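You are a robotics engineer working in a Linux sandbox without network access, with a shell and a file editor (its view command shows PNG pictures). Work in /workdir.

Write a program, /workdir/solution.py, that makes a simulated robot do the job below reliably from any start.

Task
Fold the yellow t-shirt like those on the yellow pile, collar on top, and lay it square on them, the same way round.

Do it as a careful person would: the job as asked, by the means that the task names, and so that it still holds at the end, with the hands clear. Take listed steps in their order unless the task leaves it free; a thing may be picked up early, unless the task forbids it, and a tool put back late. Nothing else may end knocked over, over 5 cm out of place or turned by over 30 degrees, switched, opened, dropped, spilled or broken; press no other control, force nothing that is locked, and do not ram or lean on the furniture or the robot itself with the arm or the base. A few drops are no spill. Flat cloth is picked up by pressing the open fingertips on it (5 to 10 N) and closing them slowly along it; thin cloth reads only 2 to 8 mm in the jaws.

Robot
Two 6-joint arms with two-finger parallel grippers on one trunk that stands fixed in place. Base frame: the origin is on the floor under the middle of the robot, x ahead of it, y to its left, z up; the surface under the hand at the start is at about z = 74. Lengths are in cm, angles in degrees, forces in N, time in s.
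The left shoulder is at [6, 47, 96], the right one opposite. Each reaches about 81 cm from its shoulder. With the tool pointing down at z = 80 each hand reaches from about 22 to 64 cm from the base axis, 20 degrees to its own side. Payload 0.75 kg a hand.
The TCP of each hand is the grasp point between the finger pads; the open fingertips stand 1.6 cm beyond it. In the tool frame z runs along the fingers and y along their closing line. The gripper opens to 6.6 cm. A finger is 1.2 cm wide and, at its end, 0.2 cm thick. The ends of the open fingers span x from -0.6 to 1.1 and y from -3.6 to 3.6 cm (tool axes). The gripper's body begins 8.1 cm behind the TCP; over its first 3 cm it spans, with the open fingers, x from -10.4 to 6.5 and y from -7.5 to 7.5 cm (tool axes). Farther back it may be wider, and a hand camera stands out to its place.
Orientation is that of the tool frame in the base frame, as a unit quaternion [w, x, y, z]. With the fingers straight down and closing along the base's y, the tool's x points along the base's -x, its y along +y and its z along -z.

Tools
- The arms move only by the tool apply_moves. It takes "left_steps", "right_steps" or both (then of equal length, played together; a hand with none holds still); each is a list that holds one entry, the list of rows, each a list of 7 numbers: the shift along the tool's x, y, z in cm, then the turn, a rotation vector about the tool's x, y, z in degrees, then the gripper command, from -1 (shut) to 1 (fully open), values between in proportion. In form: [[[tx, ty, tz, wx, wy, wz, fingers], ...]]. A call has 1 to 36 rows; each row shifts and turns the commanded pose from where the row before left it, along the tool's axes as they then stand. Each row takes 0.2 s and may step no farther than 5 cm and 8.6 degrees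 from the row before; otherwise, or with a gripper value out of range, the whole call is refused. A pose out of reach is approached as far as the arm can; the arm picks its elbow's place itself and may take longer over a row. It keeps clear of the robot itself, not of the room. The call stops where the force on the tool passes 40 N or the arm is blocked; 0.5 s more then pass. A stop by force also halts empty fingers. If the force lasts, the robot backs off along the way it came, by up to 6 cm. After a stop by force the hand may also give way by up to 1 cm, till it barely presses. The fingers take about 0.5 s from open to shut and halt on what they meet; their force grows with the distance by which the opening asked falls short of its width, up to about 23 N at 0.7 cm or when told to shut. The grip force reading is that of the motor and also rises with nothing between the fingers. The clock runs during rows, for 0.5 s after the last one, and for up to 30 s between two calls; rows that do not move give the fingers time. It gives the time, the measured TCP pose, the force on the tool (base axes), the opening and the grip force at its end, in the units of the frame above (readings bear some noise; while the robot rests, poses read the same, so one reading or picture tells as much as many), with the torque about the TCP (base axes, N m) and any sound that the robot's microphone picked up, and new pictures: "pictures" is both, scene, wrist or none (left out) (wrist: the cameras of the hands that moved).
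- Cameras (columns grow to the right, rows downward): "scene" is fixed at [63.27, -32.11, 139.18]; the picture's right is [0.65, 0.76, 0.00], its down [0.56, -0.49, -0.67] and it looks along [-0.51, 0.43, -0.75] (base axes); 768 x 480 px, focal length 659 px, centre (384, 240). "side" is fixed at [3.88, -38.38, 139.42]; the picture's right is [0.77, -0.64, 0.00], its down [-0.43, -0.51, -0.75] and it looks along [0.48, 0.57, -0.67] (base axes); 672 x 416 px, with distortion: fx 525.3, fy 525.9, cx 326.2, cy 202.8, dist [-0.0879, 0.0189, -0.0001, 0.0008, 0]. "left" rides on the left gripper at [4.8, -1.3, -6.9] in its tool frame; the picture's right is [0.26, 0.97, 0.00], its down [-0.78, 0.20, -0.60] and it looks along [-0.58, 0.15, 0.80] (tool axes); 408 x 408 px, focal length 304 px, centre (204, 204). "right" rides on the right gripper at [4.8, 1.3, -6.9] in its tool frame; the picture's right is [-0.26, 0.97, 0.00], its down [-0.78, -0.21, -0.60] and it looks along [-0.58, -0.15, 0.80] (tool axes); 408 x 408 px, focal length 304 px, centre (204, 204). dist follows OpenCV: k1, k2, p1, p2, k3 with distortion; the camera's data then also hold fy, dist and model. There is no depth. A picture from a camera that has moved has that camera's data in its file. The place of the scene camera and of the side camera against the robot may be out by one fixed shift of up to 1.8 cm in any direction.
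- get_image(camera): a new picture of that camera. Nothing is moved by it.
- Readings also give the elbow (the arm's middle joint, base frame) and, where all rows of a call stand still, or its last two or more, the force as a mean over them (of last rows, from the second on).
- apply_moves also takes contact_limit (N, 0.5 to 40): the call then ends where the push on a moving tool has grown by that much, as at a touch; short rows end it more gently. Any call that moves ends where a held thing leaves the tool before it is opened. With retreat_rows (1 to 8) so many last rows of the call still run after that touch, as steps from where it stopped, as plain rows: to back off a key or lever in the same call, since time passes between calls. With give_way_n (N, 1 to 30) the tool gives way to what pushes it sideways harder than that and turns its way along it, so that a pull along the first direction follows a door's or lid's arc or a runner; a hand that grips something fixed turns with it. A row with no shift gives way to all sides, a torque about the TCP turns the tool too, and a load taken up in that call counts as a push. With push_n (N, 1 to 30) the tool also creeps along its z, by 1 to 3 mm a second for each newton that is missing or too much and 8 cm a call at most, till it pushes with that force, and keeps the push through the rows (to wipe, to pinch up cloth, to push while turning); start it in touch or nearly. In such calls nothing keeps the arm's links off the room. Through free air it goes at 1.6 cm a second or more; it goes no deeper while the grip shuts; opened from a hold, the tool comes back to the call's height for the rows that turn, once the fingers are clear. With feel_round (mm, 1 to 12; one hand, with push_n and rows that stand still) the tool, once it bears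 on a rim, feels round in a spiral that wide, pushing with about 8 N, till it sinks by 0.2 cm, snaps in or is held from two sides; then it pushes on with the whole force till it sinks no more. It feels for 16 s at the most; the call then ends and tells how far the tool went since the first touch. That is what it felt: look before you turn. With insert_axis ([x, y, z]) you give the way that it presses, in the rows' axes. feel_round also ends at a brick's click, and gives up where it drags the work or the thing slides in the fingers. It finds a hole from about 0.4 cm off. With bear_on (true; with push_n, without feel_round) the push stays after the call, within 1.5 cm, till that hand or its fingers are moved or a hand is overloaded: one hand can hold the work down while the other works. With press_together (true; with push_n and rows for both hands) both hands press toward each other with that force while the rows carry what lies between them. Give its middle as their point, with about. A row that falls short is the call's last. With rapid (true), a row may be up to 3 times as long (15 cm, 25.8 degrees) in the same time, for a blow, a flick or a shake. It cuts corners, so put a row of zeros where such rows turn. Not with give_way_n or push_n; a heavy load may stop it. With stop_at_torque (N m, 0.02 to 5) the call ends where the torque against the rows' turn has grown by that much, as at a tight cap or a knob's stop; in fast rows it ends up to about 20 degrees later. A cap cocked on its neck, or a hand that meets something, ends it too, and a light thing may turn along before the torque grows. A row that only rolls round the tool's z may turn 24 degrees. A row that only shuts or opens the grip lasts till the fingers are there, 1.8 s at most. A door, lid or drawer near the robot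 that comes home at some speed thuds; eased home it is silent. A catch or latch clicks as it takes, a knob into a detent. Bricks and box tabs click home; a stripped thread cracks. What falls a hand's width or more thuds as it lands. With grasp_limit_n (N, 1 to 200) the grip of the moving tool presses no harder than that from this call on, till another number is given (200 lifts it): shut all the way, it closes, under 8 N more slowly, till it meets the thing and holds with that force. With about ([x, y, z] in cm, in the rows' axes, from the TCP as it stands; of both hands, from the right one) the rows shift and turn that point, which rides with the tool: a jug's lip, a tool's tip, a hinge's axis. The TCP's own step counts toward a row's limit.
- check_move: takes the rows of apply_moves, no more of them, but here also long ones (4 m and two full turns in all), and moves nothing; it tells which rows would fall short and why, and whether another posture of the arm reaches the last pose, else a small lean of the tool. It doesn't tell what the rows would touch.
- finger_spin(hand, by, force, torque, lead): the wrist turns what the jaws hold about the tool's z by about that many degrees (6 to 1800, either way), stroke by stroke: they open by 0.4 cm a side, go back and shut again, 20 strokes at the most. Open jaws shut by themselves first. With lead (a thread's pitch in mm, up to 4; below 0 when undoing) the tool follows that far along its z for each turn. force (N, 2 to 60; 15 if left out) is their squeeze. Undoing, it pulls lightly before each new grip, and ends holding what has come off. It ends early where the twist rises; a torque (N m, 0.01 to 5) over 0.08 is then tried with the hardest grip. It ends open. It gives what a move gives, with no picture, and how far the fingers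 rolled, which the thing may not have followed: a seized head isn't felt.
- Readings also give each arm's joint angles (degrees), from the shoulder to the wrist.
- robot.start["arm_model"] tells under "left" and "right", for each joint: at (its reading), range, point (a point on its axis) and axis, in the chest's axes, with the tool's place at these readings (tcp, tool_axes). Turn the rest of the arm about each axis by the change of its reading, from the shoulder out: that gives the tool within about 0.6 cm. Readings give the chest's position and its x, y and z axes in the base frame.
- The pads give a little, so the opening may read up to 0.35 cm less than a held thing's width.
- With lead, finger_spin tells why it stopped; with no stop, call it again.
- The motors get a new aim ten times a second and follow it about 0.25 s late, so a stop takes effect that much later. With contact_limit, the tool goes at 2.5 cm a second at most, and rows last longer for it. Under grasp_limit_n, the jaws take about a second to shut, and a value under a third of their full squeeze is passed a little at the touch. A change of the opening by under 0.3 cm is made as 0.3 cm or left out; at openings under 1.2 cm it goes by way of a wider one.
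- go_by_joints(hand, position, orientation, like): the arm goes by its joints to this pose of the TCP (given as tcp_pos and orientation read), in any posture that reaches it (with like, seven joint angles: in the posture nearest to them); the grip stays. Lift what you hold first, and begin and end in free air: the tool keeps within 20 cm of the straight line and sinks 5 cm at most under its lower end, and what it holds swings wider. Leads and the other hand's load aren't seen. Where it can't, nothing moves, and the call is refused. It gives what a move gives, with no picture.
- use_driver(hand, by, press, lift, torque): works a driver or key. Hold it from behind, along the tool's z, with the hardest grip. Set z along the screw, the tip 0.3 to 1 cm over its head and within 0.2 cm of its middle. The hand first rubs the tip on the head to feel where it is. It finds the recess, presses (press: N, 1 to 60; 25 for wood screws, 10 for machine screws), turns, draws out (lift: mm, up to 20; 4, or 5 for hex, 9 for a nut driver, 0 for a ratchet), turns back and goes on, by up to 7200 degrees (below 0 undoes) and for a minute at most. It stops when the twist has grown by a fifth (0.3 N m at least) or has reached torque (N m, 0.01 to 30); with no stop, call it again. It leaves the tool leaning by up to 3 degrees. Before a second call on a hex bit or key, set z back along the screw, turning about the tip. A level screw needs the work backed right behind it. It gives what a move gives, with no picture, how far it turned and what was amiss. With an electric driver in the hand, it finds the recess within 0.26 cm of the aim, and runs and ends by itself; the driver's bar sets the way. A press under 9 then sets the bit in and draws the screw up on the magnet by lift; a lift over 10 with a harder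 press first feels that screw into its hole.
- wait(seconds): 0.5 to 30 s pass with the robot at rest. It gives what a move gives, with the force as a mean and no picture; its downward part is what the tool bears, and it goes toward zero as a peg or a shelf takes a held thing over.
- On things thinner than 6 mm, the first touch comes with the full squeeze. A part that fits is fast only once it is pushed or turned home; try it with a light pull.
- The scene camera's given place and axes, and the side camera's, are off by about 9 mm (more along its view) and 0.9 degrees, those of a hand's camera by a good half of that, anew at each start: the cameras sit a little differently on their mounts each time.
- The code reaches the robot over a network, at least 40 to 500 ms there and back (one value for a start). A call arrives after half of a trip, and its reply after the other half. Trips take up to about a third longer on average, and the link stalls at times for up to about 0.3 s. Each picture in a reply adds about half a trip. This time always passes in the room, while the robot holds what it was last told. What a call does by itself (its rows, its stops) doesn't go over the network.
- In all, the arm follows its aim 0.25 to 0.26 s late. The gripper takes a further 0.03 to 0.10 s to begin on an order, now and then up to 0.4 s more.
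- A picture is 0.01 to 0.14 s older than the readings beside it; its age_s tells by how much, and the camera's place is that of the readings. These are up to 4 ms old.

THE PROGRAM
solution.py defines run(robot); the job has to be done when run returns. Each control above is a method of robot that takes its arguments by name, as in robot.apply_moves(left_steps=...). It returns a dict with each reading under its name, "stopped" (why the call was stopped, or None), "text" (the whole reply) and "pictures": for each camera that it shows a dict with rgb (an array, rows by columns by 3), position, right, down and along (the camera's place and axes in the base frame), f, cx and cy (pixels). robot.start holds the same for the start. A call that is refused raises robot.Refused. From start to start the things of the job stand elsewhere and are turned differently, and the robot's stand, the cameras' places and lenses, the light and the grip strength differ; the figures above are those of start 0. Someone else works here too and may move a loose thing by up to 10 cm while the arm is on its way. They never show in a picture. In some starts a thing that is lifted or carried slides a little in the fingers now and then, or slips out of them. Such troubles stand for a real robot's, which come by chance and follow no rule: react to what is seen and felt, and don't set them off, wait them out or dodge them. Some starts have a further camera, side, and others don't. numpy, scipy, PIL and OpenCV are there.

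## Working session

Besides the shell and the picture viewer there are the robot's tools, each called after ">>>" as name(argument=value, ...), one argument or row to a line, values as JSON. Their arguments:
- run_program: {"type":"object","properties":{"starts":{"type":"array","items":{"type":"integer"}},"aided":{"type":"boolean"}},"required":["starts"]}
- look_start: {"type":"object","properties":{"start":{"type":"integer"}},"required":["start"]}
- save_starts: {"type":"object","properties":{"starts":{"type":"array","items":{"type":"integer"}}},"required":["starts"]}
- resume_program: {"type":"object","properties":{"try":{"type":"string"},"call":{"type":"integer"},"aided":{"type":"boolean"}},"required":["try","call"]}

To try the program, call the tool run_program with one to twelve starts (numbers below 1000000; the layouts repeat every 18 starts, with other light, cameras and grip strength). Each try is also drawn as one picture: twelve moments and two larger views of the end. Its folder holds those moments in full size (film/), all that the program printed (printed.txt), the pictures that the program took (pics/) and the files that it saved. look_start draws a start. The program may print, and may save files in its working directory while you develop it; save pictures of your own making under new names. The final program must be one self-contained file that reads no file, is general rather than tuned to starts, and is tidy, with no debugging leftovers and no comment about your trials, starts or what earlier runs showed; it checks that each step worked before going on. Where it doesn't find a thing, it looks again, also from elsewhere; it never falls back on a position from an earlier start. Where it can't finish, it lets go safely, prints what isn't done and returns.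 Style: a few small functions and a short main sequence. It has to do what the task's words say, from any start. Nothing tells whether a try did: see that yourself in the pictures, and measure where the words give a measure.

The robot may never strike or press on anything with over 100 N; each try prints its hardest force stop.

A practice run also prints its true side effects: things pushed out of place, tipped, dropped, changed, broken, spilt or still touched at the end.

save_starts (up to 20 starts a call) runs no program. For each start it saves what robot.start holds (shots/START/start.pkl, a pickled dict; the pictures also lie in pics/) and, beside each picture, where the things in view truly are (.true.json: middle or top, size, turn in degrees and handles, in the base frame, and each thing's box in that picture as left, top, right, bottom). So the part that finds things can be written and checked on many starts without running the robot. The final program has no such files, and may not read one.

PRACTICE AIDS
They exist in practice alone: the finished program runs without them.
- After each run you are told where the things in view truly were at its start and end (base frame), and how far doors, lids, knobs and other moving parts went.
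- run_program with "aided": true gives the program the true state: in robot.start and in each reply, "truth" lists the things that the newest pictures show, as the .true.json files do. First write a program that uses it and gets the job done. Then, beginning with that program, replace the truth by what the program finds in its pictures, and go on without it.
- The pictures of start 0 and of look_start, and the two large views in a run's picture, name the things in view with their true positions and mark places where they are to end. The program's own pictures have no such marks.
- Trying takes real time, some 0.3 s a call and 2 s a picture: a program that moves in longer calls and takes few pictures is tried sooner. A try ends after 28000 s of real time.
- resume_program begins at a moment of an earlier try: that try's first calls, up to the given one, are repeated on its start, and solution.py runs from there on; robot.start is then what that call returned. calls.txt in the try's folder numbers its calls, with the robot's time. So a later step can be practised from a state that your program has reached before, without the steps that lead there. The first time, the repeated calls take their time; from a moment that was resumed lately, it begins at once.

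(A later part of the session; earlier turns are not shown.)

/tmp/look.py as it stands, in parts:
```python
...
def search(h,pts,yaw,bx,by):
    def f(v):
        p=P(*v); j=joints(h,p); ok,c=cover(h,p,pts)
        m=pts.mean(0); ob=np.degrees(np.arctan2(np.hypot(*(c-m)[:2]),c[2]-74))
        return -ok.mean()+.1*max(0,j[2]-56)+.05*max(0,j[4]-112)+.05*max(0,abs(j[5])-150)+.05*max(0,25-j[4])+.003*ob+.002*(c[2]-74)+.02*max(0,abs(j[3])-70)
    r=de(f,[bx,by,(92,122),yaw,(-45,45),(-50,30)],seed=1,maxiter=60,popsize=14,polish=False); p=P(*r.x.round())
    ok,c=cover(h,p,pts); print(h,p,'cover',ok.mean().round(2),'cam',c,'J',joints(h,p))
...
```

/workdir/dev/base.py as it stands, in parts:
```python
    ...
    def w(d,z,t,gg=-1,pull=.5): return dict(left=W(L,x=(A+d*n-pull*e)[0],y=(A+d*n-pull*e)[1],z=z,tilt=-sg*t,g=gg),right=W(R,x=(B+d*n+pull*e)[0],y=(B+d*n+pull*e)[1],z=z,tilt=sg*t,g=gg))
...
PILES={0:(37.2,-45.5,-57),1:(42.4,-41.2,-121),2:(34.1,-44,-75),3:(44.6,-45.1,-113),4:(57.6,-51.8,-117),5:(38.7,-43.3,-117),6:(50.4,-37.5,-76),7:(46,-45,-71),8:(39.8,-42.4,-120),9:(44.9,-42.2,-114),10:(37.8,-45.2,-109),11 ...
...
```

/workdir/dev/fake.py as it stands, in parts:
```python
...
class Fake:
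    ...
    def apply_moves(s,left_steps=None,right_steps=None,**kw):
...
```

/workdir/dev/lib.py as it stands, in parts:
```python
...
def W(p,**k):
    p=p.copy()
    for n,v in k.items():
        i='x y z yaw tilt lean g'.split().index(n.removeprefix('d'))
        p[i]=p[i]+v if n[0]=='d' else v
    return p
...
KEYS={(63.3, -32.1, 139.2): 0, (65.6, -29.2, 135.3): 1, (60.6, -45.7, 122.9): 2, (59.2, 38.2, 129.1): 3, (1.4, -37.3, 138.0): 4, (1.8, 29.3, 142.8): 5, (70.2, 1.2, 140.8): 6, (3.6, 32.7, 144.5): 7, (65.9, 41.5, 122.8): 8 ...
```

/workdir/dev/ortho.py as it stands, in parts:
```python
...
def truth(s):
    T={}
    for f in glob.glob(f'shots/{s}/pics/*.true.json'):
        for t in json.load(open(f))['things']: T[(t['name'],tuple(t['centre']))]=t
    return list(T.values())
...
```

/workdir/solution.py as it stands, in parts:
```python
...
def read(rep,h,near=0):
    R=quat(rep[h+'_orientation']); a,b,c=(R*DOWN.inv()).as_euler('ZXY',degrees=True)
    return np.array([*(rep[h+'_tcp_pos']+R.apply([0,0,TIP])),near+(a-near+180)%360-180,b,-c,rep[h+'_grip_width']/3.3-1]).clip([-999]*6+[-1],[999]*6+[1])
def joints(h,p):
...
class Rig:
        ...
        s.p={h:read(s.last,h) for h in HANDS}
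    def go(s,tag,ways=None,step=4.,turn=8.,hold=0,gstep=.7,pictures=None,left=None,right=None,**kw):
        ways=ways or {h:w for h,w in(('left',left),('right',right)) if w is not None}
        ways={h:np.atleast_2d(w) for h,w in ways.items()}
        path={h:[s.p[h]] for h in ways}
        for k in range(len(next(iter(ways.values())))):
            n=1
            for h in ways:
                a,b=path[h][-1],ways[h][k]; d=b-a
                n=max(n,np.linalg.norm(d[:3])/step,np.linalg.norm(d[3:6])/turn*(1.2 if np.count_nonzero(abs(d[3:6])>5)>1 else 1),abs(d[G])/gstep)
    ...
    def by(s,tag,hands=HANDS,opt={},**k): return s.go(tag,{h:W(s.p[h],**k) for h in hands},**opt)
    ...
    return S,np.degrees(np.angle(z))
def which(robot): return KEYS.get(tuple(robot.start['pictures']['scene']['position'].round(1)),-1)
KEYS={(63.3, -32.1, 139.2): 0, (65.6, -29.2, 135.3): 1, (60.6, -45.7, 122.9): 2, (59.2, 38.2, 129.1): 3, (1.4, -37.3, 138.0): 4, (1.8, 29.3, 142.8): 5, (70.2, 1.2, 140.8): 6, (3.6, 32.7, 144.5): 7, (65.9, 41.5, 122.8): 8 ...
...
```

```bash
cd /workdir && grep -l push_n dev/*.py
cat > dev/main.py <<'E'
"""Fold the yellow t-shirt and lay it on the yellow pile.

Points and directions on the table are complex numbers, x + iy. A hand's pose is an array:
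fingertip x, y, z, then yaw, tilt (along the closing line), lean (across it) and grip command.
"""
import re

import cv2
import numpy as np
from scipy.ndimage import map_coordinates
from scipy.optimize import least_squares
from scipy.spatial.transform import Rotation as Rot

HANDS = ("left", "right")
SIDE = {"left": 1, "right": -1}
X, Y, Z, YAW, TILT, LEAN, GRIP = range(7)
DOWN = Rot.from_euler("y", 180, degrees=True)
TIP, WRIST, REACH = 1.6, 21.6, 58.5  # fingertip beyond the TCP, wrist behind it, wrist from the shoulder
TABLE = 74.0
PILE_TOP, PILE_LENGTH, PILE_WIDTH = 78.2, 22.9, 18.9
LOOK = {"left": (28, 24, 115, -92, 11, -8, 1), "right": (28, -24, 115, 92, -11, -8, 1),
        "pile": (29, -44, 116, 92, -11, -14, 1)}
CELL = 0.25
GRID = np.arange(10, 92, CELL)[None, :] + 1j * np.arange(-78, 46, CELL)[:, None]


class Trouble(Exception):
    """A step did not work."""


def unit(degrees):
    return np.exp(1j * np.radians(degrees))


def angle(direction):
    return np.angle(direction, deg=True)


# ---------------------------------------------------------------- moving

def pose(at, z, yaw, tilt=0, lean=0, grip=1):
    return np.array([at.real, at.imag, z, yaw, tilt, lean, grip], float)


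def change(p, by=0j, **values):
    q = p + [by.real, by.imag, 0, 0, 0, 0, 0]
    for name, value in values.items():
        q[("x", "y", "z", "yaw", "tilt", "lean", "grip").index(name)] = value
    return q


def rotation(p):
    return Rot.from_euler("ZXY", [p[YAW], p[TILT], -p[LEAN]], degrees=True) * DOWN


def behind(p, distance):
    return p[:3] - rotation(p).apply([0, 0, distance])


def stretch(hand, p):
    return np.linalg.norm(behind(p, WRIST) - [6, 47 * SIDE[hand], 96])


def within_reach(hand, p, axis):
    """The pose, slanted about one axis by no more than the arm needs to get there."""
    options = [p + extra * np.eye(7)[axis] for extra in sorted(range(-50, 51, 2), key=abs)]
    return min(options, key=lambda q: max(stretch(hand, q), REACH))


def easy_yaw(hand, yaw):
    """Of the two yaws with this closing line, the one that is easier on the wrist."""
    easy = -55 * SIDE[hand]
    return easy + (yaw - easy + 90) % 180 - 90


class Arms:
    """Moves the hands through poses and keeps track of where they are commanded to be."""

    def __init__(self, robot):
        self.robot, self.reply = robot, robot.start
        self.aim = {hand: np.zeros(7) for hand in HANDS}
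        self.aim = {hand: change(self.reading(hand), grip=1) for hand in HANDS}

    def reading(self, hand):
        turn = Rot.from_quat(np.roll(self.reply[hand + "_orientation"], -1))
        yaw, tilt, lean = (turn * DOWN.inv()).as_euler("ZXY", degrees=True)
        aim = self.aim[hand]
        tip = self.reply[hand + "_tcp_pos"] + turn.apply([0, 0, TIP])
        return np.array([*tip, aim[YAW] + (yaw - aim[YAW] + 180) % 360 - 180, tilt, -lean, aim[GRIP]])

    def width(self, hand):
        return self.reply[hand + "_grip_width"]

    def go(self, ways, step=4.0, grip_step=0.7, hold=0, **options):
        """Take each hand through its list of poses, all in step, and hold for some rows."""
        path = {hand: [self.aim[hand]] for hand in ways}
        for goals in zip(*ways.values()):
            gaps = [goal - path[hand][-1] for hand, goal in zip(ways, goals)]
            count = max(max(np.linalg.norm(g[:3]) / step, np.linalg.norm(g[3:6]) / 6.5, abs(g[GRIP]) / grip_step, 1)
                        for g in gaps)
            for hand, goal in zip(ways, goals):
                path[hand] += list(np.linspace(path[hand][-1], goal, int(np.ceil(count)) + 1)[1:])
        path = {hand: poses[1:] + poses[-1:] * hold for hand, poses in path.items()}
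        pictures = options.pop("pictures", None)
        while count := len(next(iter(path.values()))):
            if pictures and count <= 36:
                options["pictures"] = pictures
            self.send({hand: poses[:36] for hand, poses in path.items()}, options)
            path = {hand: poses[36:] for hand, poses in path.items()}

    def send(self, path, options):
        steps = {}
        for hand, poses in path.items():
            steps[hand + "_steps"] = [[
                [*rotation(p).inv().apply(behind(q, TIP) - behind(p, TIP)).tolist(),
                 *(rotation(p).inv() * rotation(q)).as_rotvec(degrees=True).tolist(), float(np.clip(q[GRIP], -1, 1))]
                for p, q in zip([self.aim[hand]] + poses, poses)]]
            self.aim[hand] = poses[-1]
        self.reply = self.robot.apply_moves(**steps, **options)
        short = re.search(r"\w+ hand out of reach.*", self.reply["text"])
        trouble = self.reply["stopped"] or (short and short[0])
        if trouble or "push_n" in options:
            self.aim.update({hand: self.reading(hand) for hand in path})
        if trouble:
            raise Trouble(trouble)

    def rise(self, hands=HANDS, z=88):
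        self.go({hand: [change(self.aim[hand], z=max(z, self.aim[hand][Z]))] for hand in hands})

    def hover(self, spots):
        """Come down from above to just over the spots."""
        self.go({hand: [within_reach(hand, change(p, z=p[Z] + 12), TILT), change(p, z=p[Z] + 4)]
                 for hand, p in spots.items()})
        self.go({hand: [change(p, z=p[Z] + 0.6)] for hand, p in spots.items()}, step=1.2, hold=1)

    def pinch(self, spots):
        """Press the open fingertips on the cloth and close them along it."""
        self.hover(spots)
        self.go({hand: [self.aim[hand]] for hand in spots}, hold=PRESS_ROWS, push_n=PRESS)
        self.go({hand: [self.aim[hand]] * 4 + [change(self.aim[hand], grip=-1)] for hand in spots},
                grip_step=0.2, hold=1, push_n=PRESS)


PRESS, PRESS_ROWS = 7, 5

# ---------------------------------------------------------------- seeing


def grow(mask, cells):
    return cv2.dilate(mask.astype(np.uint8), cv2.getStructuringElement(cv2.MORPH_ELLIPSE, (2 * cells + 1,) * 2)) > 0


def sample(image, at):
    return map_coordinates(image.astype(np.float32), [at.imag, at.real], order=1, mode="nearest")


def distance_field(mask):
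    """Distance to the mask's edge in cells, below zero inside."""
    inside = mask.astype(np.uint8)
    field = cv2.distanceTransform(1 - inside, cv2.DIST_L2, 5) - cv2.distanceTransform(inside, cv2.DIST_L2, 5)
    return cv2.GaussianBlur(field - 0.5 * np.sign(field), (0, 0), 1)


def contours(mask, least):
    found = cv2.findContours(mask.astype(np.uint8), cv2.RETR_EXTERNAL, cv2.CHAIN_APPROX_NONE)[0]
    return [c for c in found if cv2.contourArea(c) > least]


def filled(shape, outlines):
    return cv2.drawContours(np.zeros(shape, np.uint8), outlines, -1, 1, -1) > 0


class View:
    """One picture of a hand's camera: where it shows yellow cloth, and where the fingers hide the table."""

    def __init__(self, picture, error):
        self.picture, self.error = picture, error
        self.centre = picture["cx"] + 1j * picture["cy"] - (0.5 + 0.5j)
        self.rgb = cv2.GaussianBlur(picture["rgb"].astype(np.float32), (0, 0), 0.8)
        r, g, b = self.rgb.transpose(2, 0, 1)
        tone = (np.minimum(r, g) - b) / (np.minimum(r, g) + 6) * (g > 0.55 * r) * (g < 1.15 * r)
        level, light = (np.median(a[tone > 0.5]) if (tone > 0.5).any() else 1 for a in (tone, r))
        yellow = (tone > 0.6 * level) & (r > 0.2 * light)
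        dark = (self.rgb.max(2) < 0.42 * light) & ~yellow
        labels = cv2.connectedComponents(cv2.morphologyEx(dark.astype(np.uint8), cv2.MORPH_OPEN, np.ones((5, 5))))[1]
        self.hidden = grow(np.isin(labels, np.r_[labels[:, 0], labels[:, -1], labels[-1]]) & (labels > 0), 4)
        self.hidden |= np.pad(np.zeros(np.subtract(r.shape, 6), bool), 3, constant_values=True)
        self.blobs = contours(~grow(~grow(yellow, 2), 2), 500)
        self.yellow = filled(r.shape, self.blobs)

    def camera(self):
        axes = [self.picture[name] for name in ("right", "down", "along")]
        return self.picture["position"] + self.error[:3], Rot.from_rotvec(self.error[3:], degrees=True).apply(axes)

    def pixel(self, at, z):
        place, axes = self.camera()
        q = (np.stack([at.real, at.imag, np.full(at.shape, z)], -1) - place) @ axes.T
        return self.centre + self.picture["f"] * (q[..., 0] + 1j * q[..., 1]) / np.maximum(q[..., 2], 1)

    def point(self, pixel, z):
        place, axes = self.camera()
        q = (pixel - self.centre) / self.picture["f"]
        ray = np.c_[q.real, q.imag, np.ones(len(q))] @ axes
        return (place + ray * ((z - place[2]) / np.minimum(ray[:, 2:], -0.05)))[:, :2] @ [1, 1j]


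def calibrate(views, z=TABLE + 0.3):
    """Correct the cameras until they agree on the outline of the flat shirt. Gives what is left, in pixels."""
    if not all(view.blobs for view in views):
        return np.inf
    blobs = [max(view.blobs, key=cv2.contourArea) for view in views]
    fields = [distance_field(filled(view.yellow.shape, [blob])) for view, blob in zip(views, blobs)]
    edges = []
    for view, blob, field in zip(views, blobs, fields):
        edge = blob[::2, 0] @ [1, 1j]
        edge = edge[sample(view.hidden, edge) == 0]
        normal = sample(np.gradient(field, axis=1), edge) + 1j * sample(np.gradient(field, axis=0), edge)
        edges.append(edge - normal * sample(field, edge))
    pairs = [(a, b) for a in range(len(views)) for b in range(len(views)) if a != b]

    def across(errors, images):
        for view, error in zip(views, errors.reshape(-1, 6)):
            view.error = error
        return np.concatenate([sample(images[b], views[b].pixel(views[a].point(edges[a], z), z)) for a, b in pairs])

    def misfit(errors, seen, soft):
        gaps = across(errors, fields)[seen] / soft
        return np.r_[0.5 * gaps / np.hypot(1, gaps / 3), errors / np.tile([0.5, 0.5, 0.5, 3, 3, 3], len(views))]

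    errors = np.zeros(6 * len(views))
    for soft in (20, 10, 10, 5, 2, 1, 1):
        seen = across(errors, [view.hidden for view in views]) == 0
        errors = least_squares(misfit, errors, args=(seen, soft), max_nfev=20).x
    return np.percentile(abs(across(errors, fields)[seen]), 80)


class Shape:
    """A patch of yellow cloth as seen from above: its cells, and the points of its edge that are in plain sight."""

    def __init__(self, outline, seen):
        self.mask = filled(GRID.shape, [outline])
        self.cells = GRID[self.mask]
        columns, rows = outline[:, 0].T
        self.edge = GRID[rows, columns][~grow(~seen, 2)[rows, columns]]
        self.area, self.middle = len(self.cells) * CELL ** 2, self.cells.mean()
        self.field = distance_field(self.mask) * CELL

    def outside(self, at):
        return sample(self.field, (at - GRID[0, 0]) / CELL) + CELL / 2


def shapes(views, heights):
    """The patches that are yellow in every view that shows them, at each of these heights."""
    yellow, seen = np.ones(GRID.shape, bool), np.zeros(GRID.shape, bool)
    for view in views:
        for z in heights:
            pixel = view.pixel(GRID, z)
            shown = sample(view.hidden, pixel) == 0
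            yellow &= ~shown | (sample(view.yellow, pixel) > 0.5)
            seen |= shown
    return [Shape(outline, seen) for outline in contours(~grow(~(yellow & seen), 1), 120 / CELL ** 2)
            ] if False else [Shape(o, seen) for o in contours(grow(~grow(~(yellow & seen), 2), 2), 120 / CELL ** 2)]


class Frame:
    """A place and a direction on the table."""

    def __init__(self, origin, direction):
        self.origin, self.direction = origin, direction

    def world(self, local):
        return self.origin + self.direction * local

    def local(self, world):
        return (world - self.origin) / self.direction

    def fitted(self, points, outside, keep=lambda local: slice(None)):
        """The frame nearby in which the kept points lie on the edge of a model."""
        frame = self
        for soft in (3, 1, 0.4):
            local = frame.local(points)[keep(frame.local(points))]
            pivot = local.mean()

            def moved(x):
                return Frame(frame.world(pivot + x[0] + 1j * x[1] - pivot * unit(x[2])), frame.direction * unit(x[2]))

            frame = moved(least_squares(lambda x: outside(moved(x).local(frame.world(local))), np.zeros(3),
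                                        jac="3-point", loss="cauchy", f_scale=soft, max_nfev=30).x)
        frame.misfit = np.percentile(abs(outside(frame.local(frame.world(local)) if False else
                                                 frame.local(points)[keep(frame.local(points))])), 80)
        return frame


class Pattern:
    """The flat shirt in its own frame: from the middle of the neck, real toward the hem."""

    def __init__(self, shape):
        def lopsided(x):
            axis = Frame(shape.middle + 1j * unit(x[0]) * x[1], unit(x[0]))
            return shape.outside(axis.world(axis.local(shape.edge).conj()))

        turn = min(range(0, 180, 3), key=lambda a: abs(lopsided((a, 0))).mean())
        turn, shift = least_squares(lopsided, (turn, 0.1), diff_step=1e-3, loss="cauchy", f_scale=0.5).x
        axis = Frame(shape.middle + 1j * unit(turn) * shift, unit(turn))
        local = axis.local(shape.cells)
        if local.real[abs(local.imag).argmax()] > 0:
            axis, local = Frame(axis.origin, -axis.direction), -local
        top = local.real[abs(local.imag) < 1].min()
        self.shape, self.frame = shape, Frame(axis.world(top), axis.direction)
        self.length = local.real[abs(local.imag) < 5].max() - top
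        self.shoulder = local.real[abs(abs(local.imag) - PILE_WIDTH / 2) < 0.5].min() - top
        self.half_span = abs(local.imag).max()

    def outside(self, local):
        return np.minimum(*(self.shape.outside(self.frame.world(p)) for p in (local, local.conj())))


def box(length, width):
    def outside(local):
        return np.maximum(abs(local.real) - length / 2, abs(local.imag) - width / 2)
    return outside


def enclosing(shape, toward):
    """The frame in the middle of the least rectangle round a shape, along the side nearest to a direction."""
    (x, y), _, turn = cv2.minAreaRect(np.c_[shape.cells.real, shape.cells.imag].astype(np.float32))
    return Frame(x + 1j * y, max((unit(turn + 90 * k) for k in range(4)), key=lambda d: (d / toward).real))


class Eyes:
    """Looks through the hands' cameras from fixed poses, where their errors stay the same."""

    def __init__(self, arms):
        self.arms = arms
        self.errors = {name: np.zeros(6) for name in LOOK}

    def views(self, *names):
        hands = {name: "left" if name == "left" else "right" for name in names}
        self.arms.rise(hands.values())
        self.arms.go({hand: [np.array(LOOK[name], float)] for name, hand in hands.items()}, hold=3, pictures="wrist")
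        return [View(self.arms.reply["pictures"][hand], self.errors[name]) for name, hand in hands.items()]

    def first_look(self):
        views = self.views("pile") + self.views("left", "right")
        self.fit = calibrate(views)
        self.errors = dict(zip(("pile", "left", "right"), (view.error for view in views)))
        return Pattern(max(shapes(views[1:], [TABLE + 0.3]), key=lambda shape: shape.area))

    def cloth(self, near):
        found = shapes(self.views("left", "right"), [TABLE + 0.6])
        return min(found, key=lambda shape: shape.outside(np.array([near]))[0])

    def pile(self, near, top=PILE_TOP):
        views = self.views("left", "right") if near.imag > -22 else self.views("pile")
        shape = min(shapes(views, [TABLE + 1, top - 0.3]), key=lambda shape: abs(shape.middle - near))
        return enclosing(shape, 1).fitted(shape.edge, box(PILE_LENGTH, PILE_WIDTH))


# ---------------------------------------------------------------- the steps

def turn_cloth(arms, shirt, goal, length):
    """Press two hands on the cloth's middle line and slide it from one frame to another."""
    middle, turn = length / 2, angle(goal.direction / shirt.direction)
    frames = [Frame(shirt.world(middle) * (1 - t) + goal.world(middle) * t, shirt.direction * unit(turn * t))
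              for t in np.linspace(0, 1, 13)]
    pull = np.minimum(1, np.linspace(0, 3, 13)) * PULL
    tracks = [np.array([f.world(sign * (0.28 * length + p)) for f, p in zip(frames, pull)]) for sign in (-1, 1)]
    ways = {}
    for hand, track in zip(HANDS, sorted(tracks, key=lambda track: -track.imag.mean())):
        outward = track - (6 + 47j * SIDE[hand])
        far = abs(outward).argmax()
        yaw = easy_yaw(hand, angle(outward[far]) + turn * (6 - far) / 12)
        ways[hand] = [within_reach(hand, pose(at, TABLE + 0.5, yaw + turn * (k - 6) / 12), LEAN)
                      for k, at in enumerate(track)]
    arms.hover({hand: way[0] for hand, way in ways.items()})
    arms.go({hand: [change(way[0], z=SLIDE_Z)] for hand, way in ways.items()}, step=0.8, hold=1)
    arms.go({hand: [change(p, z=SLIDE_Z) for p in way[1:]] for hand, way in ways.items()}, step=2.5, hold=1)
    arms.rise(z=TABLE + 6)


PULL, SLIDE_Z = 0.8, TABLE - 0.3
OPENING, LEANS = 0, {-1: -10, 1: 28}
FOLD = [(2, 5, 10), (14, 20, 32), (14, 20, 32), (11, 17.5, 32), (3.5, 8, 32), (0, 5, 28), (-3, 2.5, 15), (-4, 1.3, 12)]


def fold_side(arms, pattern, shirt, side):
    """Lift the shirt along a fold line till its side hangs free, and lay it down with the side beneath."""
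    outward, along = 1j * side * shirt.direction, shirt.direction
    spots = {}
    for hand, u in (("left", pattern.shoulder + 3.5), ("right", pattern.length - 2)):
        spots[hand] = pose(shirt.world(u + 0.5j * side * PILE_WIDTH), TABLE + 0.3, angle(along * SIDE[hand]),
                           lean=LEANS[side], grip=OPENING)
    arms.pinch(spots)

    def crest(inward, height, tilt, grip=-1):
        return {hand: change(p, -inward * outward - 0.5 * SIDE[hand] * along, z=TABLE + height,
                             tilt=-side * SIDE[hand] * tilt, grip=grip) for hand, p in spots.items()}

    def follow(points, **options):
        arms.go({hand: [crest(*point)[hand] for point in points] for hand in HANDS}, **options)

    follow(FOLD, step=2.2, hold=1)
    inward, height, tilt = FOLD[-1]
    follow([(inward, height + 0.1, tilt, -0.3), (inward - 1.5, height + 3, tilt - 5, -0.3), (inward, 12, 0, 0)], step=2.5)
    return Frame(shirt.origin - inward * outward, shirt.direction)


def push_pile(arms, hand, pile, goal, side, lean, share=1.0):
    """Push the pile by one side, with both fingertips, along the arc that ends at the goal."""
    turn = angle(goal.direction / pile.direction)
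    chord = (goal.origin - pile.origin) / (pile.direction * side * unit(turn / 2))
    depth = (PILE_WIDTH if side.imag else PILE_LENGTH) / 2
    offset = np.clip(-depth * chord.imag / chord.real - 120 * np.radians(turn) / chord.real, -5.5, 5.5)
    way = []
    for t in np.linspace(0, share, 9):
        heading = pile.direction * side * unit(turn * t)
        middle = pile.origin + chord * t * np.sinc(turn * t / 360) / np.sinc(turn / 360) * heading / unit(turn * t / 2)
        yaw = angle(pile.direction * side)
        flip = easy_yaw(hand, yaw + turn / 2) - turn / 2 - yaw
        p = pose(middle + heading * (-depth - 0.6 + 1j * offset), TABLE + 1, yaw + flip + turn * t,
                 lean=lean * unit(flip).real)
        way.append(within_reach(hand, p, LEAN))
    start = change(way[0], -2.5 * pile.direction * side)
    arms.hover({hand: change(start, z=TABLE + 0.6)})
    arms.go({hand: way}, step=1.6, hold=1)
    arms.go({hand: [change(way[-1], -2 * heading)]})


def fetch_goal(pile, y):
    """Where one push can bring the pile, as near as it gets to the place that suits both hands."""
    options = []
    for heading in range(-10, 21, 2):
        for crab in range(-18, 19, 3):
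            turn = heading - angle(pile.direction)
            way = 1j * pile.direction * unit(turn / 2 + crab)
            rise = y - PILE_WIDTH / 2 - PILE_LENGTH / 2 * abs(unit(heading).imag) - pile.origin.imag
            at = pile.origin + way * rise / way.imag
            cost = abs(at.real - 36.5) + 0.1 * abs(heading - 5) + 0.05 * abs(crab) + 3 * max(0, abs(turn) / abs(rise) - 1.1) * 5
            options.append((cost, Frame(at, unit(heading))))
    return min(options, key=lambda option: option[0])[1]


HALF_OPENING = 0.5
LAY = [(10.5, 24, -25), (10, 21, -20), (4, 14, 0), (-4, 6.5, 15), (-9, 2.5, 20), (-10.3, 1.6, 20)]


def fold_onto(arms, strip, width, pile):
    """Pick the strip up across its middle, so that the halves hang together, and lay it down on the pile."""
    leans = {"left": 12, "right": 26}

    def crest(frame, forward, z, tilt, grip=-1, half=width / 2 - 1.4):
        return {hand: within_reach(hand, pose(frame.world(forward + 1j * SIDE[hand] * half), z,
                                              angle(frame.direction) - 90 * SIDE[hand], -SIDE[hand] * tilt,
                                              leans[hand], grip), TILT) for hand in HANDS}

    def follow(points, **options):
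        arms.go({hand: [crest(*point)[hand] for point in points] for hand in HANDS}, **options)

    arms.pinch(crest(strip, 0, TABLE + 0.6, 0, HALF_OPENING, width / 2 - 1.8))
    follow([(strip, 0, TABLE + 5, 0), (strip, 0, TABLE + 22, 0), (strip, 0, PILE_TOP + 25, -10)], step=2.5)
    follow([(pile, LAY[0][0], PILE_TOP + 25, LAY[0][2])], step=1.5, hold=4)
    follow([(pile, forward, PILE_TOP + z, tilt) for forward, z, tilt in LAY], step=1.6, hold=1)
    forward, z, tilt = LAY[-1]
    follow([(pile, forward, PILE_TOP + z + 0.1, tilt, -0.2), (pile, forward - 1, PILE_TOP + z + 3, tilt, -0.2),
            (pile, forward + 1, PILE_TOP + 12, tilt, -0.2)], step=2.5)


def run(robot):
    arms = Arms(robot)
    eyes = Eyes(arms)
    pattern = eyes.first_look()
    shirt, length = pattern.frame, pattern.length
    centre = shirt.world(length / 2)
    centre = max(centre.real, 45) + 1j * (centre.imag + np.clip(1 - centre.imag, -4.5, 4.5))
    goal = Frame(centre + 1j * length / 2, -1j)
    turn_cloth(arms, shirt, goal, length)
    shape = eyes.cloth(centre)
    shirt = goal.fitted(shape.edge, pattern.outside)
    shirt = fold_side(arms, pattern, shirt, -1)
    shape = eyes.cloth(centre)
    shirt = shirt.fitted(shape.edge, pattern.outside, lambda local: local.imag > -5)
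    shirt = fold_side(arms, pattern, shirt, 1)
    shape = eyes.cloth(centre)
    strip = enclosing(shape, shirt.direction)
    goal = Frame(centre.real + 11j + length / 2, -1)
    turn_cloth(arms, Frame(strip.world(-length / 2), strip.direction), goal, length)
    shape = eyes.cloth(goal.world(length / 2))
    home = eyes.pile(44 - 44j)
    target = fetch_goal(home, shape.cells.imag[shape.cells.real < 52].min() - 2)
    push_pile(arms, "right", home, target, 1j, 0)
    pile = eyes.pile(target.origin)
    shape = eyes.cloth(shape.middle)
    strip = enclosing(shape, 1)
    local = strip.local(shape.cells)
    across = local.imag[abs(local.real) < 2]
    strip = Frame(strip.world(0.5j * (across.min() + across.max())), strip.direction)
    fold_onto(arms, strip, np.ptp(across), pile)
    pile = eyes.pile(pile.origin, PILE_TOP + 1)
    push_pile(arms, "left", pile, home, -1j, 30, min(1, (pile.origin.imag + 26) / (pile.origin - home.origin).imag))
    arms.go({"left": [change(arms.aim["left"], 5j, z=92), np.array(LOOK["left"], float)]})
    pile = eyes.pile(pile.origin.real - 26j, PILE_TOP + 1)
    push_pile(arms, "right", pile, home, -1j, 30)
    eyes.pile(home.origin, PILE_TOP + 1)
E
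python3 - <<'E'
s=open('/workdir/dev/main.py').read()
s=s.replace('''    return [Shape(outline, seen) for outline in contours(~grow(~(yellow & seen), 1), 120 / CELL ** 2)
            ] if False else [Shape(o, seen) for o in contours(grow(~grow(~(yellow & seen), 2), 2), 120 / CELL ** 2)]''','''    solid = grow(~grow(~(yellow & seen), 2), 2)
    return [Shape(outline, seen) for outline in contours(solid, 120 / CELL ** 2)]''')
s=s.replace('''        frame.misfit = np.percentile(abs(outside(frame.local(frame.world(local)) if False else
                                                 frame.local(points)[keep(frame.local(points))])), 80)
''','''        local = frame.local(points)
        frame.misfit = np.percentile(abs(outside(local[keep(local)])), 80)
''').replace('''            frame = moved(least_squares(lambda x: outside(moved(x).local(frame.world(local))), np.zeros(3),
                                        jac="3-point", loss="cauchy", f_scale=soft, max_nfev=30).x)''','''            frame = moved(least_squares(lambda x: outside(moved(x).local(frame.world(local))), np.zeros(3),
                                        loss="cauchy", f_scale=soft, max_nfev=30).x)''')
s=s.replace("return map_coordinates(image.astype(np.float32), [at.imag, at.real], order=1, mode=\"nearest\")","return map_coordinates(image, [at.imag, at.real], float, order=1, mode=\"nearest\")")
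open('/workdir/dev/main.py','w').write(s)
E
cat > /tmp/t2.py <<'E'
import sys,glob,json,time; sys.path.insert(0,'/workdir/dev')
from main import *; import ortho as O
np.set_printoptions(precision=2,suppress=True,linewidth=170)
def load(f):
    p=json.load(open(f[:-4]+'.json')); p['rgb']=cv2.imread(f)[:,:,::-1]; p['position']=np.array(p['position']); return p
for s in [1,8,12,3,2,7,14,4]:
    fs={h:sorted(glob.glob(f'/workdir/runs/009_start{s}/pics/*_{h}.png'))[1:] for h in('left','right')}
    T=[t for t in O.truth(s) if 'neck' in t][0]; N=T['neck'][0]+1j*T['neck'][1]
    for k in(0,3):
        t0=time.time(); V=[View(load(fs[h][k]),np.zeros(6)) for h in fs]; q=calibrate(V)
        P=Pattern(max(shapes(V,[74.3]),key=lambda s:s.area)); F=Frame(P.frame.origin+4-3j,P.frame.direction*unit(8)).fitted(P.shape.edge,P.outside,lambda l:l.imag>-5)
        print(s,k,f'q={q:.2f} t={time.time()-t0:.1f} neck err {P.frame.origin-N:.2f} yaw {angle(P.frame.direction):.1f} L {P.length:.1f} sh {P.shoulder:.1f} span {P.half_span:.1f} area {P.shape.area:.0f} refit {F.origin-P.frame.origin:.2f} {F.misfit:.2f}',V[0].error[3:],V[1].error[3:])
E
python3 /tmp/t2.py
```

```text
dev/e1.py
1 0 q=0.58 t=0.2 neck err 0.14-0.19j yaw 3.1 L 44.2 sh 0.7 span 26.0 area 1636 refit -0.02-0.01j 0.10 [ 0.29 -1.62  0.95] [-0.3   0.4  -3.23]
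1 3 q=0.59 t=0.1 neck err 0.14-0.14j yaw 3.2 L 44.2 sh 0.5 span 26.1 area 1637 refit -0.02-0.01j 0.08 [ 0.34 -1.64  1.  ] [-0.3   0.39 -3.19]
8 0 q=0.58 t=0.1 neck err 0.56-0.52j yaw 2.9 L 43.6 sh 0.5 span 25.9 area 1586 refit 0.00-0.02j 0.09 [-1.82  1.44 -2.08] [ 0.35 -1.21  1.88]
8 3 q=0.59 t=0.1 neck err 0.56-0.56j yaw 2.8 L 43.6 sh 0.6 span 25.9 area 1584 refit 0.00-0.02j 0.09 [-1.84  1.41 -2.14] [ 0.22 -1.13  1.78]
12 0 q=0.61 t=0.1 neck err -0.12-0.07j yaw 4.1 L 43.0 sh 0.6 span 25.3 area 1540 refit -0.00-0.01j 0.09 [ 4.18 -0.29  2.31] [-3.12 -1.88  0.21]
12 3 q=0.59 t=0.1 neck err -0.17-0.08j yaw 4.1 L 42.9 sh 0.7 span 25.3 area 1539 refit 0.00-0.02j 0.09 [ 4.18 -0.32  2.28] [-3.14 -1.86  0.3 ]
3 0 q=0.51 t=0.1 neck err -0.13-0.30j yaw 3.1 L 43.5 sh 0.7 span 25.7 area 1586 refit -0.01-0.01j 0.08 [ 3.51 -0.57 -0.99] [-1.74 -2.58  2.18]
3 3 q=0.49 t=0.1 neck err -0.10-0.25j yaw 3.2 L 43.6 sh 0.7 span 25.7 area 1585 refit -0.02+0.00j 0.08 [ 3.66 -0.56 -0.93] [-1.74 -2.68  2.22]
2 0 q=0.52 t=0.2 neck err -0.45-0.09j yaw 3.6 L 42.8 sh 0.6 span 25.6 area 1549 refit 0.00-0.02j 0.09 [ 2.34 -0.73 -1.08] [1.91 3.49 2.99]
2 3 q=0.52 t=0.1 neck err -0.45-0.04j yaw 3.5 L 42.3 sh 0.6 span 25.6 area 1544 refit 0.00-0.02j 0.09 [ 2.39 -0.77 -1.19] [2.01 3.52 2.94]
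7 0 q=0.51 t=0.1 neck err 0.30+0.52j yaw 3.2 L 42.9 sh 0.6 span 25.5 area 1495 refit 0.01-0.02j 0.08 [-0.03  0.17 -1.63] [2.43 6.18 2.77]
7 3 q=0.52 t=0.2 neck err 0.30+0.50j yaw 3.1 L 43.1 sh 0.8 span 25.5 area 1492 refit 0.01-0.03j 0.10 [-0.05  0.1  -1.74] [2.52 6.22 2.55]
14 0 q=0.58 t=0.1 neck err 0.05+0.26j yaw 2.9 L 43.2 sh 0.8 span 25.4 area 1546 refit -0.00-0.01j 0.09 [ 1.67 -0.65  0.37] [-0.1   0.71  2.81]
14 3 q=0.56 t=0.1 neck err 0.13+0.23j yaw 2.9 L 43.1 sh 0.7 span 25.4 area 1544 refit 0.00-0.02j 0.09 [ 1.64 -0.63  0.36] [-0.12  0.76  2.83]
4 0 q=0.47 t=0.1 neck err 0.06+0.04j yaw 2.6 L 43.6 sh 0.6 span 25.7 area 1533 refit 0.00-0.03j 0.08 [-0.97 -2.85 -4.43] [0.21 0.3  2.18]
4 3 q=0.45 t=0.1 neck err 0.06+0.11j yaw 2.7 L 43.7 sh 0.6 span 25.8 area 1528 refit 0.00-0.02j 0.09 [-0.89 -2.8  -4.32] [0.29 0.21 2.29]
```

```bash
cd /workdir && python3 - <<'E'
lib=open('dev/lib.py').read()
keys=[l for l in lib.split('\n') if l.startswith('KEYS=')][0]
piles=[l for l in open('dev/base.py').read().split('\n') if l.startswith('PILES=')][0]
open('dev/dbg.py','w').write('''

# ================= DEBUG LAYER
import sys, pickle, traceback
np.set_printoptions(precision=1, suppress=True, linewidth=200)
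'''+keys+'\n'+piles+'''
def log(*a):
    with open('log.txt','a') as f: print(*a,file=f)
def joints(h,p):
    M=rotation(p).as_matrix(); w=p[:3]-21.6*M[:,2]-[6,47*SIDE[h],96]; d=np.linalg.norm(w); L1,L2=30.58,30.0
    az=np.arctan2(w[1],w[0]); e=np.array([np.cos(az),np.sin(az),0]); s=np.array([-e[1],e[0],0])
    el=np.arcsin(w[2]/d)+np.arccos(np.clip((L1*L1+d*d-L2*L2)/(2*L1*d),-1,1))
    f=w-L1*(np.cos(el)*e+[0,0,np.sin(el)]); f/=np.linalg.norm(f)
    a,b,c=Rot.from_matrix(np.stack([np.cross(s,f),s,f],1).T@M).as_euler('ZYZ',degrees=True)
    return np.array([-SIDE[h]*np.degrees(az),78.7-np.degrees(el),d,-SIDE[h]*a,b,-SIDE[h]*c,w[0]+6])
class D: n=0; sheet=[]; truth=[]; views=None; calls=0
def caller():
    return '/'.join([f.name for f in traceback.extract_stack() if f.name not in('run','send','go','_send','caller','_run','<module>','follow','views_','main','<lambda>') and 'solution' in f.filename][-3:])
def _send(s,path,options,old=Arms.send):
    tag=caller(); err=''; D.calls+=1
    for h,ps in path.items():
        J=np.array([joints(h,p) for p in [s.aim[h]]+ps])
        if J[:,2].max()>59.8 or abs(J[:,5]).max()>168 or J[:,4].max()>122 or abs(np.diff(J[:,[3,5]],axis=0)).max()>25 or J[:,1].max()>69 or J[:,6].min()<21.5: log('LIMIT',tag,h,J.min(0),J.max(0))
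    want={h:ps[-1] for h,ps in path.items()}
    try: old(s,path,options)
    except Trouble as e: err=str(e)[:170]; raise
    finally:
        D.truth=s.reply.get('truth') or D.truth
        for h in path: log(f"{D.calls:3d} {tag} t={s.reply['time_s']:.0f} {h[0]}",want[h],'off',(s.reading(h)-want[h])[:6],'F',np.array(s.reply[h+'_contact_force']),'w',s.width(h),err and 'ERR '+err)
        if tag.endswith('pinch') and want[h][GRIP]<-.9: log('PINCH',tag,[s.width(h) for h in path])
Arms.send=_send
def top(views,z=74.5,x=(14,76),y=(-64,34),k=5):
    G=np.arange(x[1],x[0],-1/k)[:,None]+1j*np.arange(y[1],y[0],-1/k)[None,:]; out=np.zeros(G.shape+(3,)); W=np.zeros(G.shape)+1e-9
    for v in views:
        p=v.pixel(G,z); c=v.camera()[0]; w=(sample(v.hidden,p)==0)/(abs(G-c[0]-1j*c[1])**2+50**2)**4*1e14
        im=v.picture['rgb'].astype('f'); im=im*190/np.median(im[...,0][v.yellow]) if v.yellow.any() else im
        out+=cv2.remap(im,p.real.astype('f'),p.imag.astype('f'),cv2.INTER_CUBIC)*w[...,None]; W+=w
    im=np.clip(out/W[...,None],0,255).astype(np.uint8)
    for a in range(20,80,10):
        for b in range(-60,40,10): cv2.circle(im,(int((y[1]-b)*k),int((x[1]-a)*k)),1,(0,0,255),-1)
    return im
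def views_(s,*names,old=Eyes.views):
    V=old(s,*names); D.views=V; D.n+=1
    cv2.imwrite(f'L{D.n:02d}.png',top(V,74.5 if 'pile' not in caller()[-5:] else 78.7)[:,:,::-1])
    t=[(t['centre'],t['yaw']) if 'yaw' in t else ('neck',t['neck'],'hem',t['own_corners'][:2],'top',t['top_z']) for t in D.truth if 'shirt' in t['name']]
    log(f'LOOK {D.n} call {D.calls}',caller(),t); return V
Eyes.views=views_
def profile(shape,F):
    L=F.local(shape.cells); us=np.arange(3,43,5.5); s=[L.imag[abs(L.real-u)<.5] for u in us]
    log('PROF',f'{F.origin:.1f} {angle(F.direction):.1f} u {L.real.min():.1f} {L.real.max():.1f}','lo',np.array([a.min() if len(a) else 0 for a in s]),'hi',np.array([a.max() if len(a) else 0 for a in s]))
def wrap(name,fn):
    old=globals()[name]; globals()[name]=lambda *a,**k: fn(old,*a,**k)
def _fitted(s,points,outside,keep=lambda local:slice(None),old=Frame.fitted):
    F=old(s,points,outside,keep); log('FIT',caller(),f'{F.origin:.1f} {angle(F.direction):.1f} misfit {F.misfit:.2f} from {s.origin:.1f} {angle(s.direction):.1f}'); return F
Frame.fitted=_fitted
def _cloth(s,near,old=Eyes.cloth):
    S=old(s,near); F=enclosing(S,-1j if np.ptp(S.cells.imag)>np.ptp(S.cells.real)-8 else -1); L=F.local(S.cells)
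    profile(S,Frame(F.world(L.real.min()+1.5),F.direction)); return S
Eyes.cloth=_cloth
_run=run
def run(robot):
    k=KEYS.get(tuple(robot.start['pictures']['scene']['position'].round(1)),-1)
    v=VARIANTS.get(k,{}); globals().update(v); log('VARIANT',k,v)
    try: _run(robot)
    except Exception: log('CRASH',traceback.format_exc()[-600:])
''')
E
echo "VARIANTS={}" > dev/var.py
echo 'cd /workdir; cat dev/main.py dev/dbg.py dev/var.py > solution.py' > dev/mk.sh
cat > dev/dry2.py <<'E'
import sys,os,importlib.util,numpy as np,json,glob,cv2
sys.path.insert(0,'/workdir/dev'); from fake import Fake; import ortho as O
sp=importlib.util.spec_from_file_location('s','/workdir/solution.py'); m=importlib.util.module_from_spec(sp); sp.loader.exec_module(m)
os.chdir('/workdir'); T={s:[t for t in O.truth(s) if 'neck' in t][0] for s in range(18)}; os.chdir('/tmp'); os.system('rm -f log.txt')
class Pat: length=43.5; shoulder=.6
for s in map(int,sys.argv[1:]):
    m.log('==',s); globals_=m.VARIANTS.get(s,{}); m.__dict__.update(globals_)
    A=m.Arms(Fake(s)); N=T[s]['neck'][0]+1j*T[s]['neck'][1]; F=m.Frame; L=43.5
    def look(): A.rise(); A.go({h:[np.array(m.LOOK[h],float)] for h in m.HANDS})
    look(); shirt=F(N,m.unit(3)); c=shirt.world(L/2); c=max(c.real,45)+1j*(c.imag+np.clip(1-c.imag,-4.5,4.5)); g=F(c+1j*L/2,-1j)
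    m.turn_cloth(A,shirt,g,L); look(); g=m.fold_side(A,Pat,g,-1); look(); g=m.fold_side(A,Pat,g,1); look()
    g2=F(c.real+11j+L/2,-1); m.turn_cloth(A,g,g2,L); look()
    x,y,a=m.PILES[s]; home=F(x+1j*y,m.unit(a+90)); t=m.fetch_goal(home,-.5); m.log('== goal',f'{home.origin:.0f} {a+90} -> {t.origin:.1f} {m.angle(t.direction):.0f}')
    m.push_pile(A,'right',home,t,1j,0); look(); m.fold_onto(A,F(c.real+11j,1),19,t); look()
    sh=min(1,(t.origin.imag+26)/(t.origin-home.origin).imag); m.push_pile(A,'left',t,home,-1j,30,sh)
    m.push_pile(A,'right',F(t.origin+(home.origin-t.origin)*sh,t.direction*m.unit(sh*m.angle(home.direction/t.direction))),home,-1j,30)
os.system("grep -E 'LIMIT|==' log.txt | cut -c1-150")
E
sh dev/mk.sh; python3 dev/dry2.py 1 4 13
```

```text
== 1
== goal 42-41j -31 -> 40.5-10.3j 2
LIMIT push_pile left [  42.9   43.2   47.4   29.    31.7 -106.5   39. ] [ 48.7  90.8  63.7  81.3  58.4 -62.   50.7]
LIMIT push_pile left [ 42.7  90.4  62.8  71.2  58.4 -91.2  50.7] [ 44.3  90.6  63.7  71.3  59.9 -90.5  51.2]
== 4
LIMIT fold_side left [ 21.4  30.2  51.   30.8  50.3 -84.5  49.7] [ 26.9  78.9  60.7  39.1 102.3 -57.4  62.5]
LIMIT fold_side left [ 21.8  49.5  56.9  27.5  69.3 -74.4  57.6] [ 23.3  71.7  59.8  30.8  80.3 -70.9  61.5]
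== goal 58-52j -27 -> 49.0-13.1j 16
LIMIT fold_onto left [ 31.3  18.   52.5 -70.7  54.3 -60.2  35.8] [59.4 61.1 60.3  5.2 78.  -6.1 44.5]
LIMIT fold_onto left [ 59.3  56.4  58.4 -71.9  64.7 -11.1  31.9] [63.5 61.1 60.3 -5.8 66.9 -5.4 36.1]
LIMIT push_pile left [  41.    50.9   52.2   20.1   32.4 -107.8   41.9] [ 47.7  92.1  64.8  89.5  47.4 -40.9  53.5]
LIMIT push_pile left [ 39.8  91.5  63.5  77.2  45.6 -91.2  53.5] [ 41.2  91.7  64.8  77.4  46.9 -90.4  53.5]
LIMIT push_pile/hover right [ 43.8  -5.7  50.  -22.4  88.9 -48.7  23.8] [ 55.4  69.2  60.1 -14.3 108.  -40.3  49.4]
LIMIT push_pile/hover right [ 43.8  69.2  60.1 -16.4  96.6 -48.7  49.4] [ 43.8  72.1  60.1 -16.2 100.1 -47.6  49.4]
LIMIT push_pile right [ 10.3  62.6  58.  -16.6  83.1 -50.1  49.4] [ 43.8  72.1  60.1 -12.8  96.6 -47.   63.1]
== 13
== goal 36-38j 32 -> 36.3-10.3j 2
```

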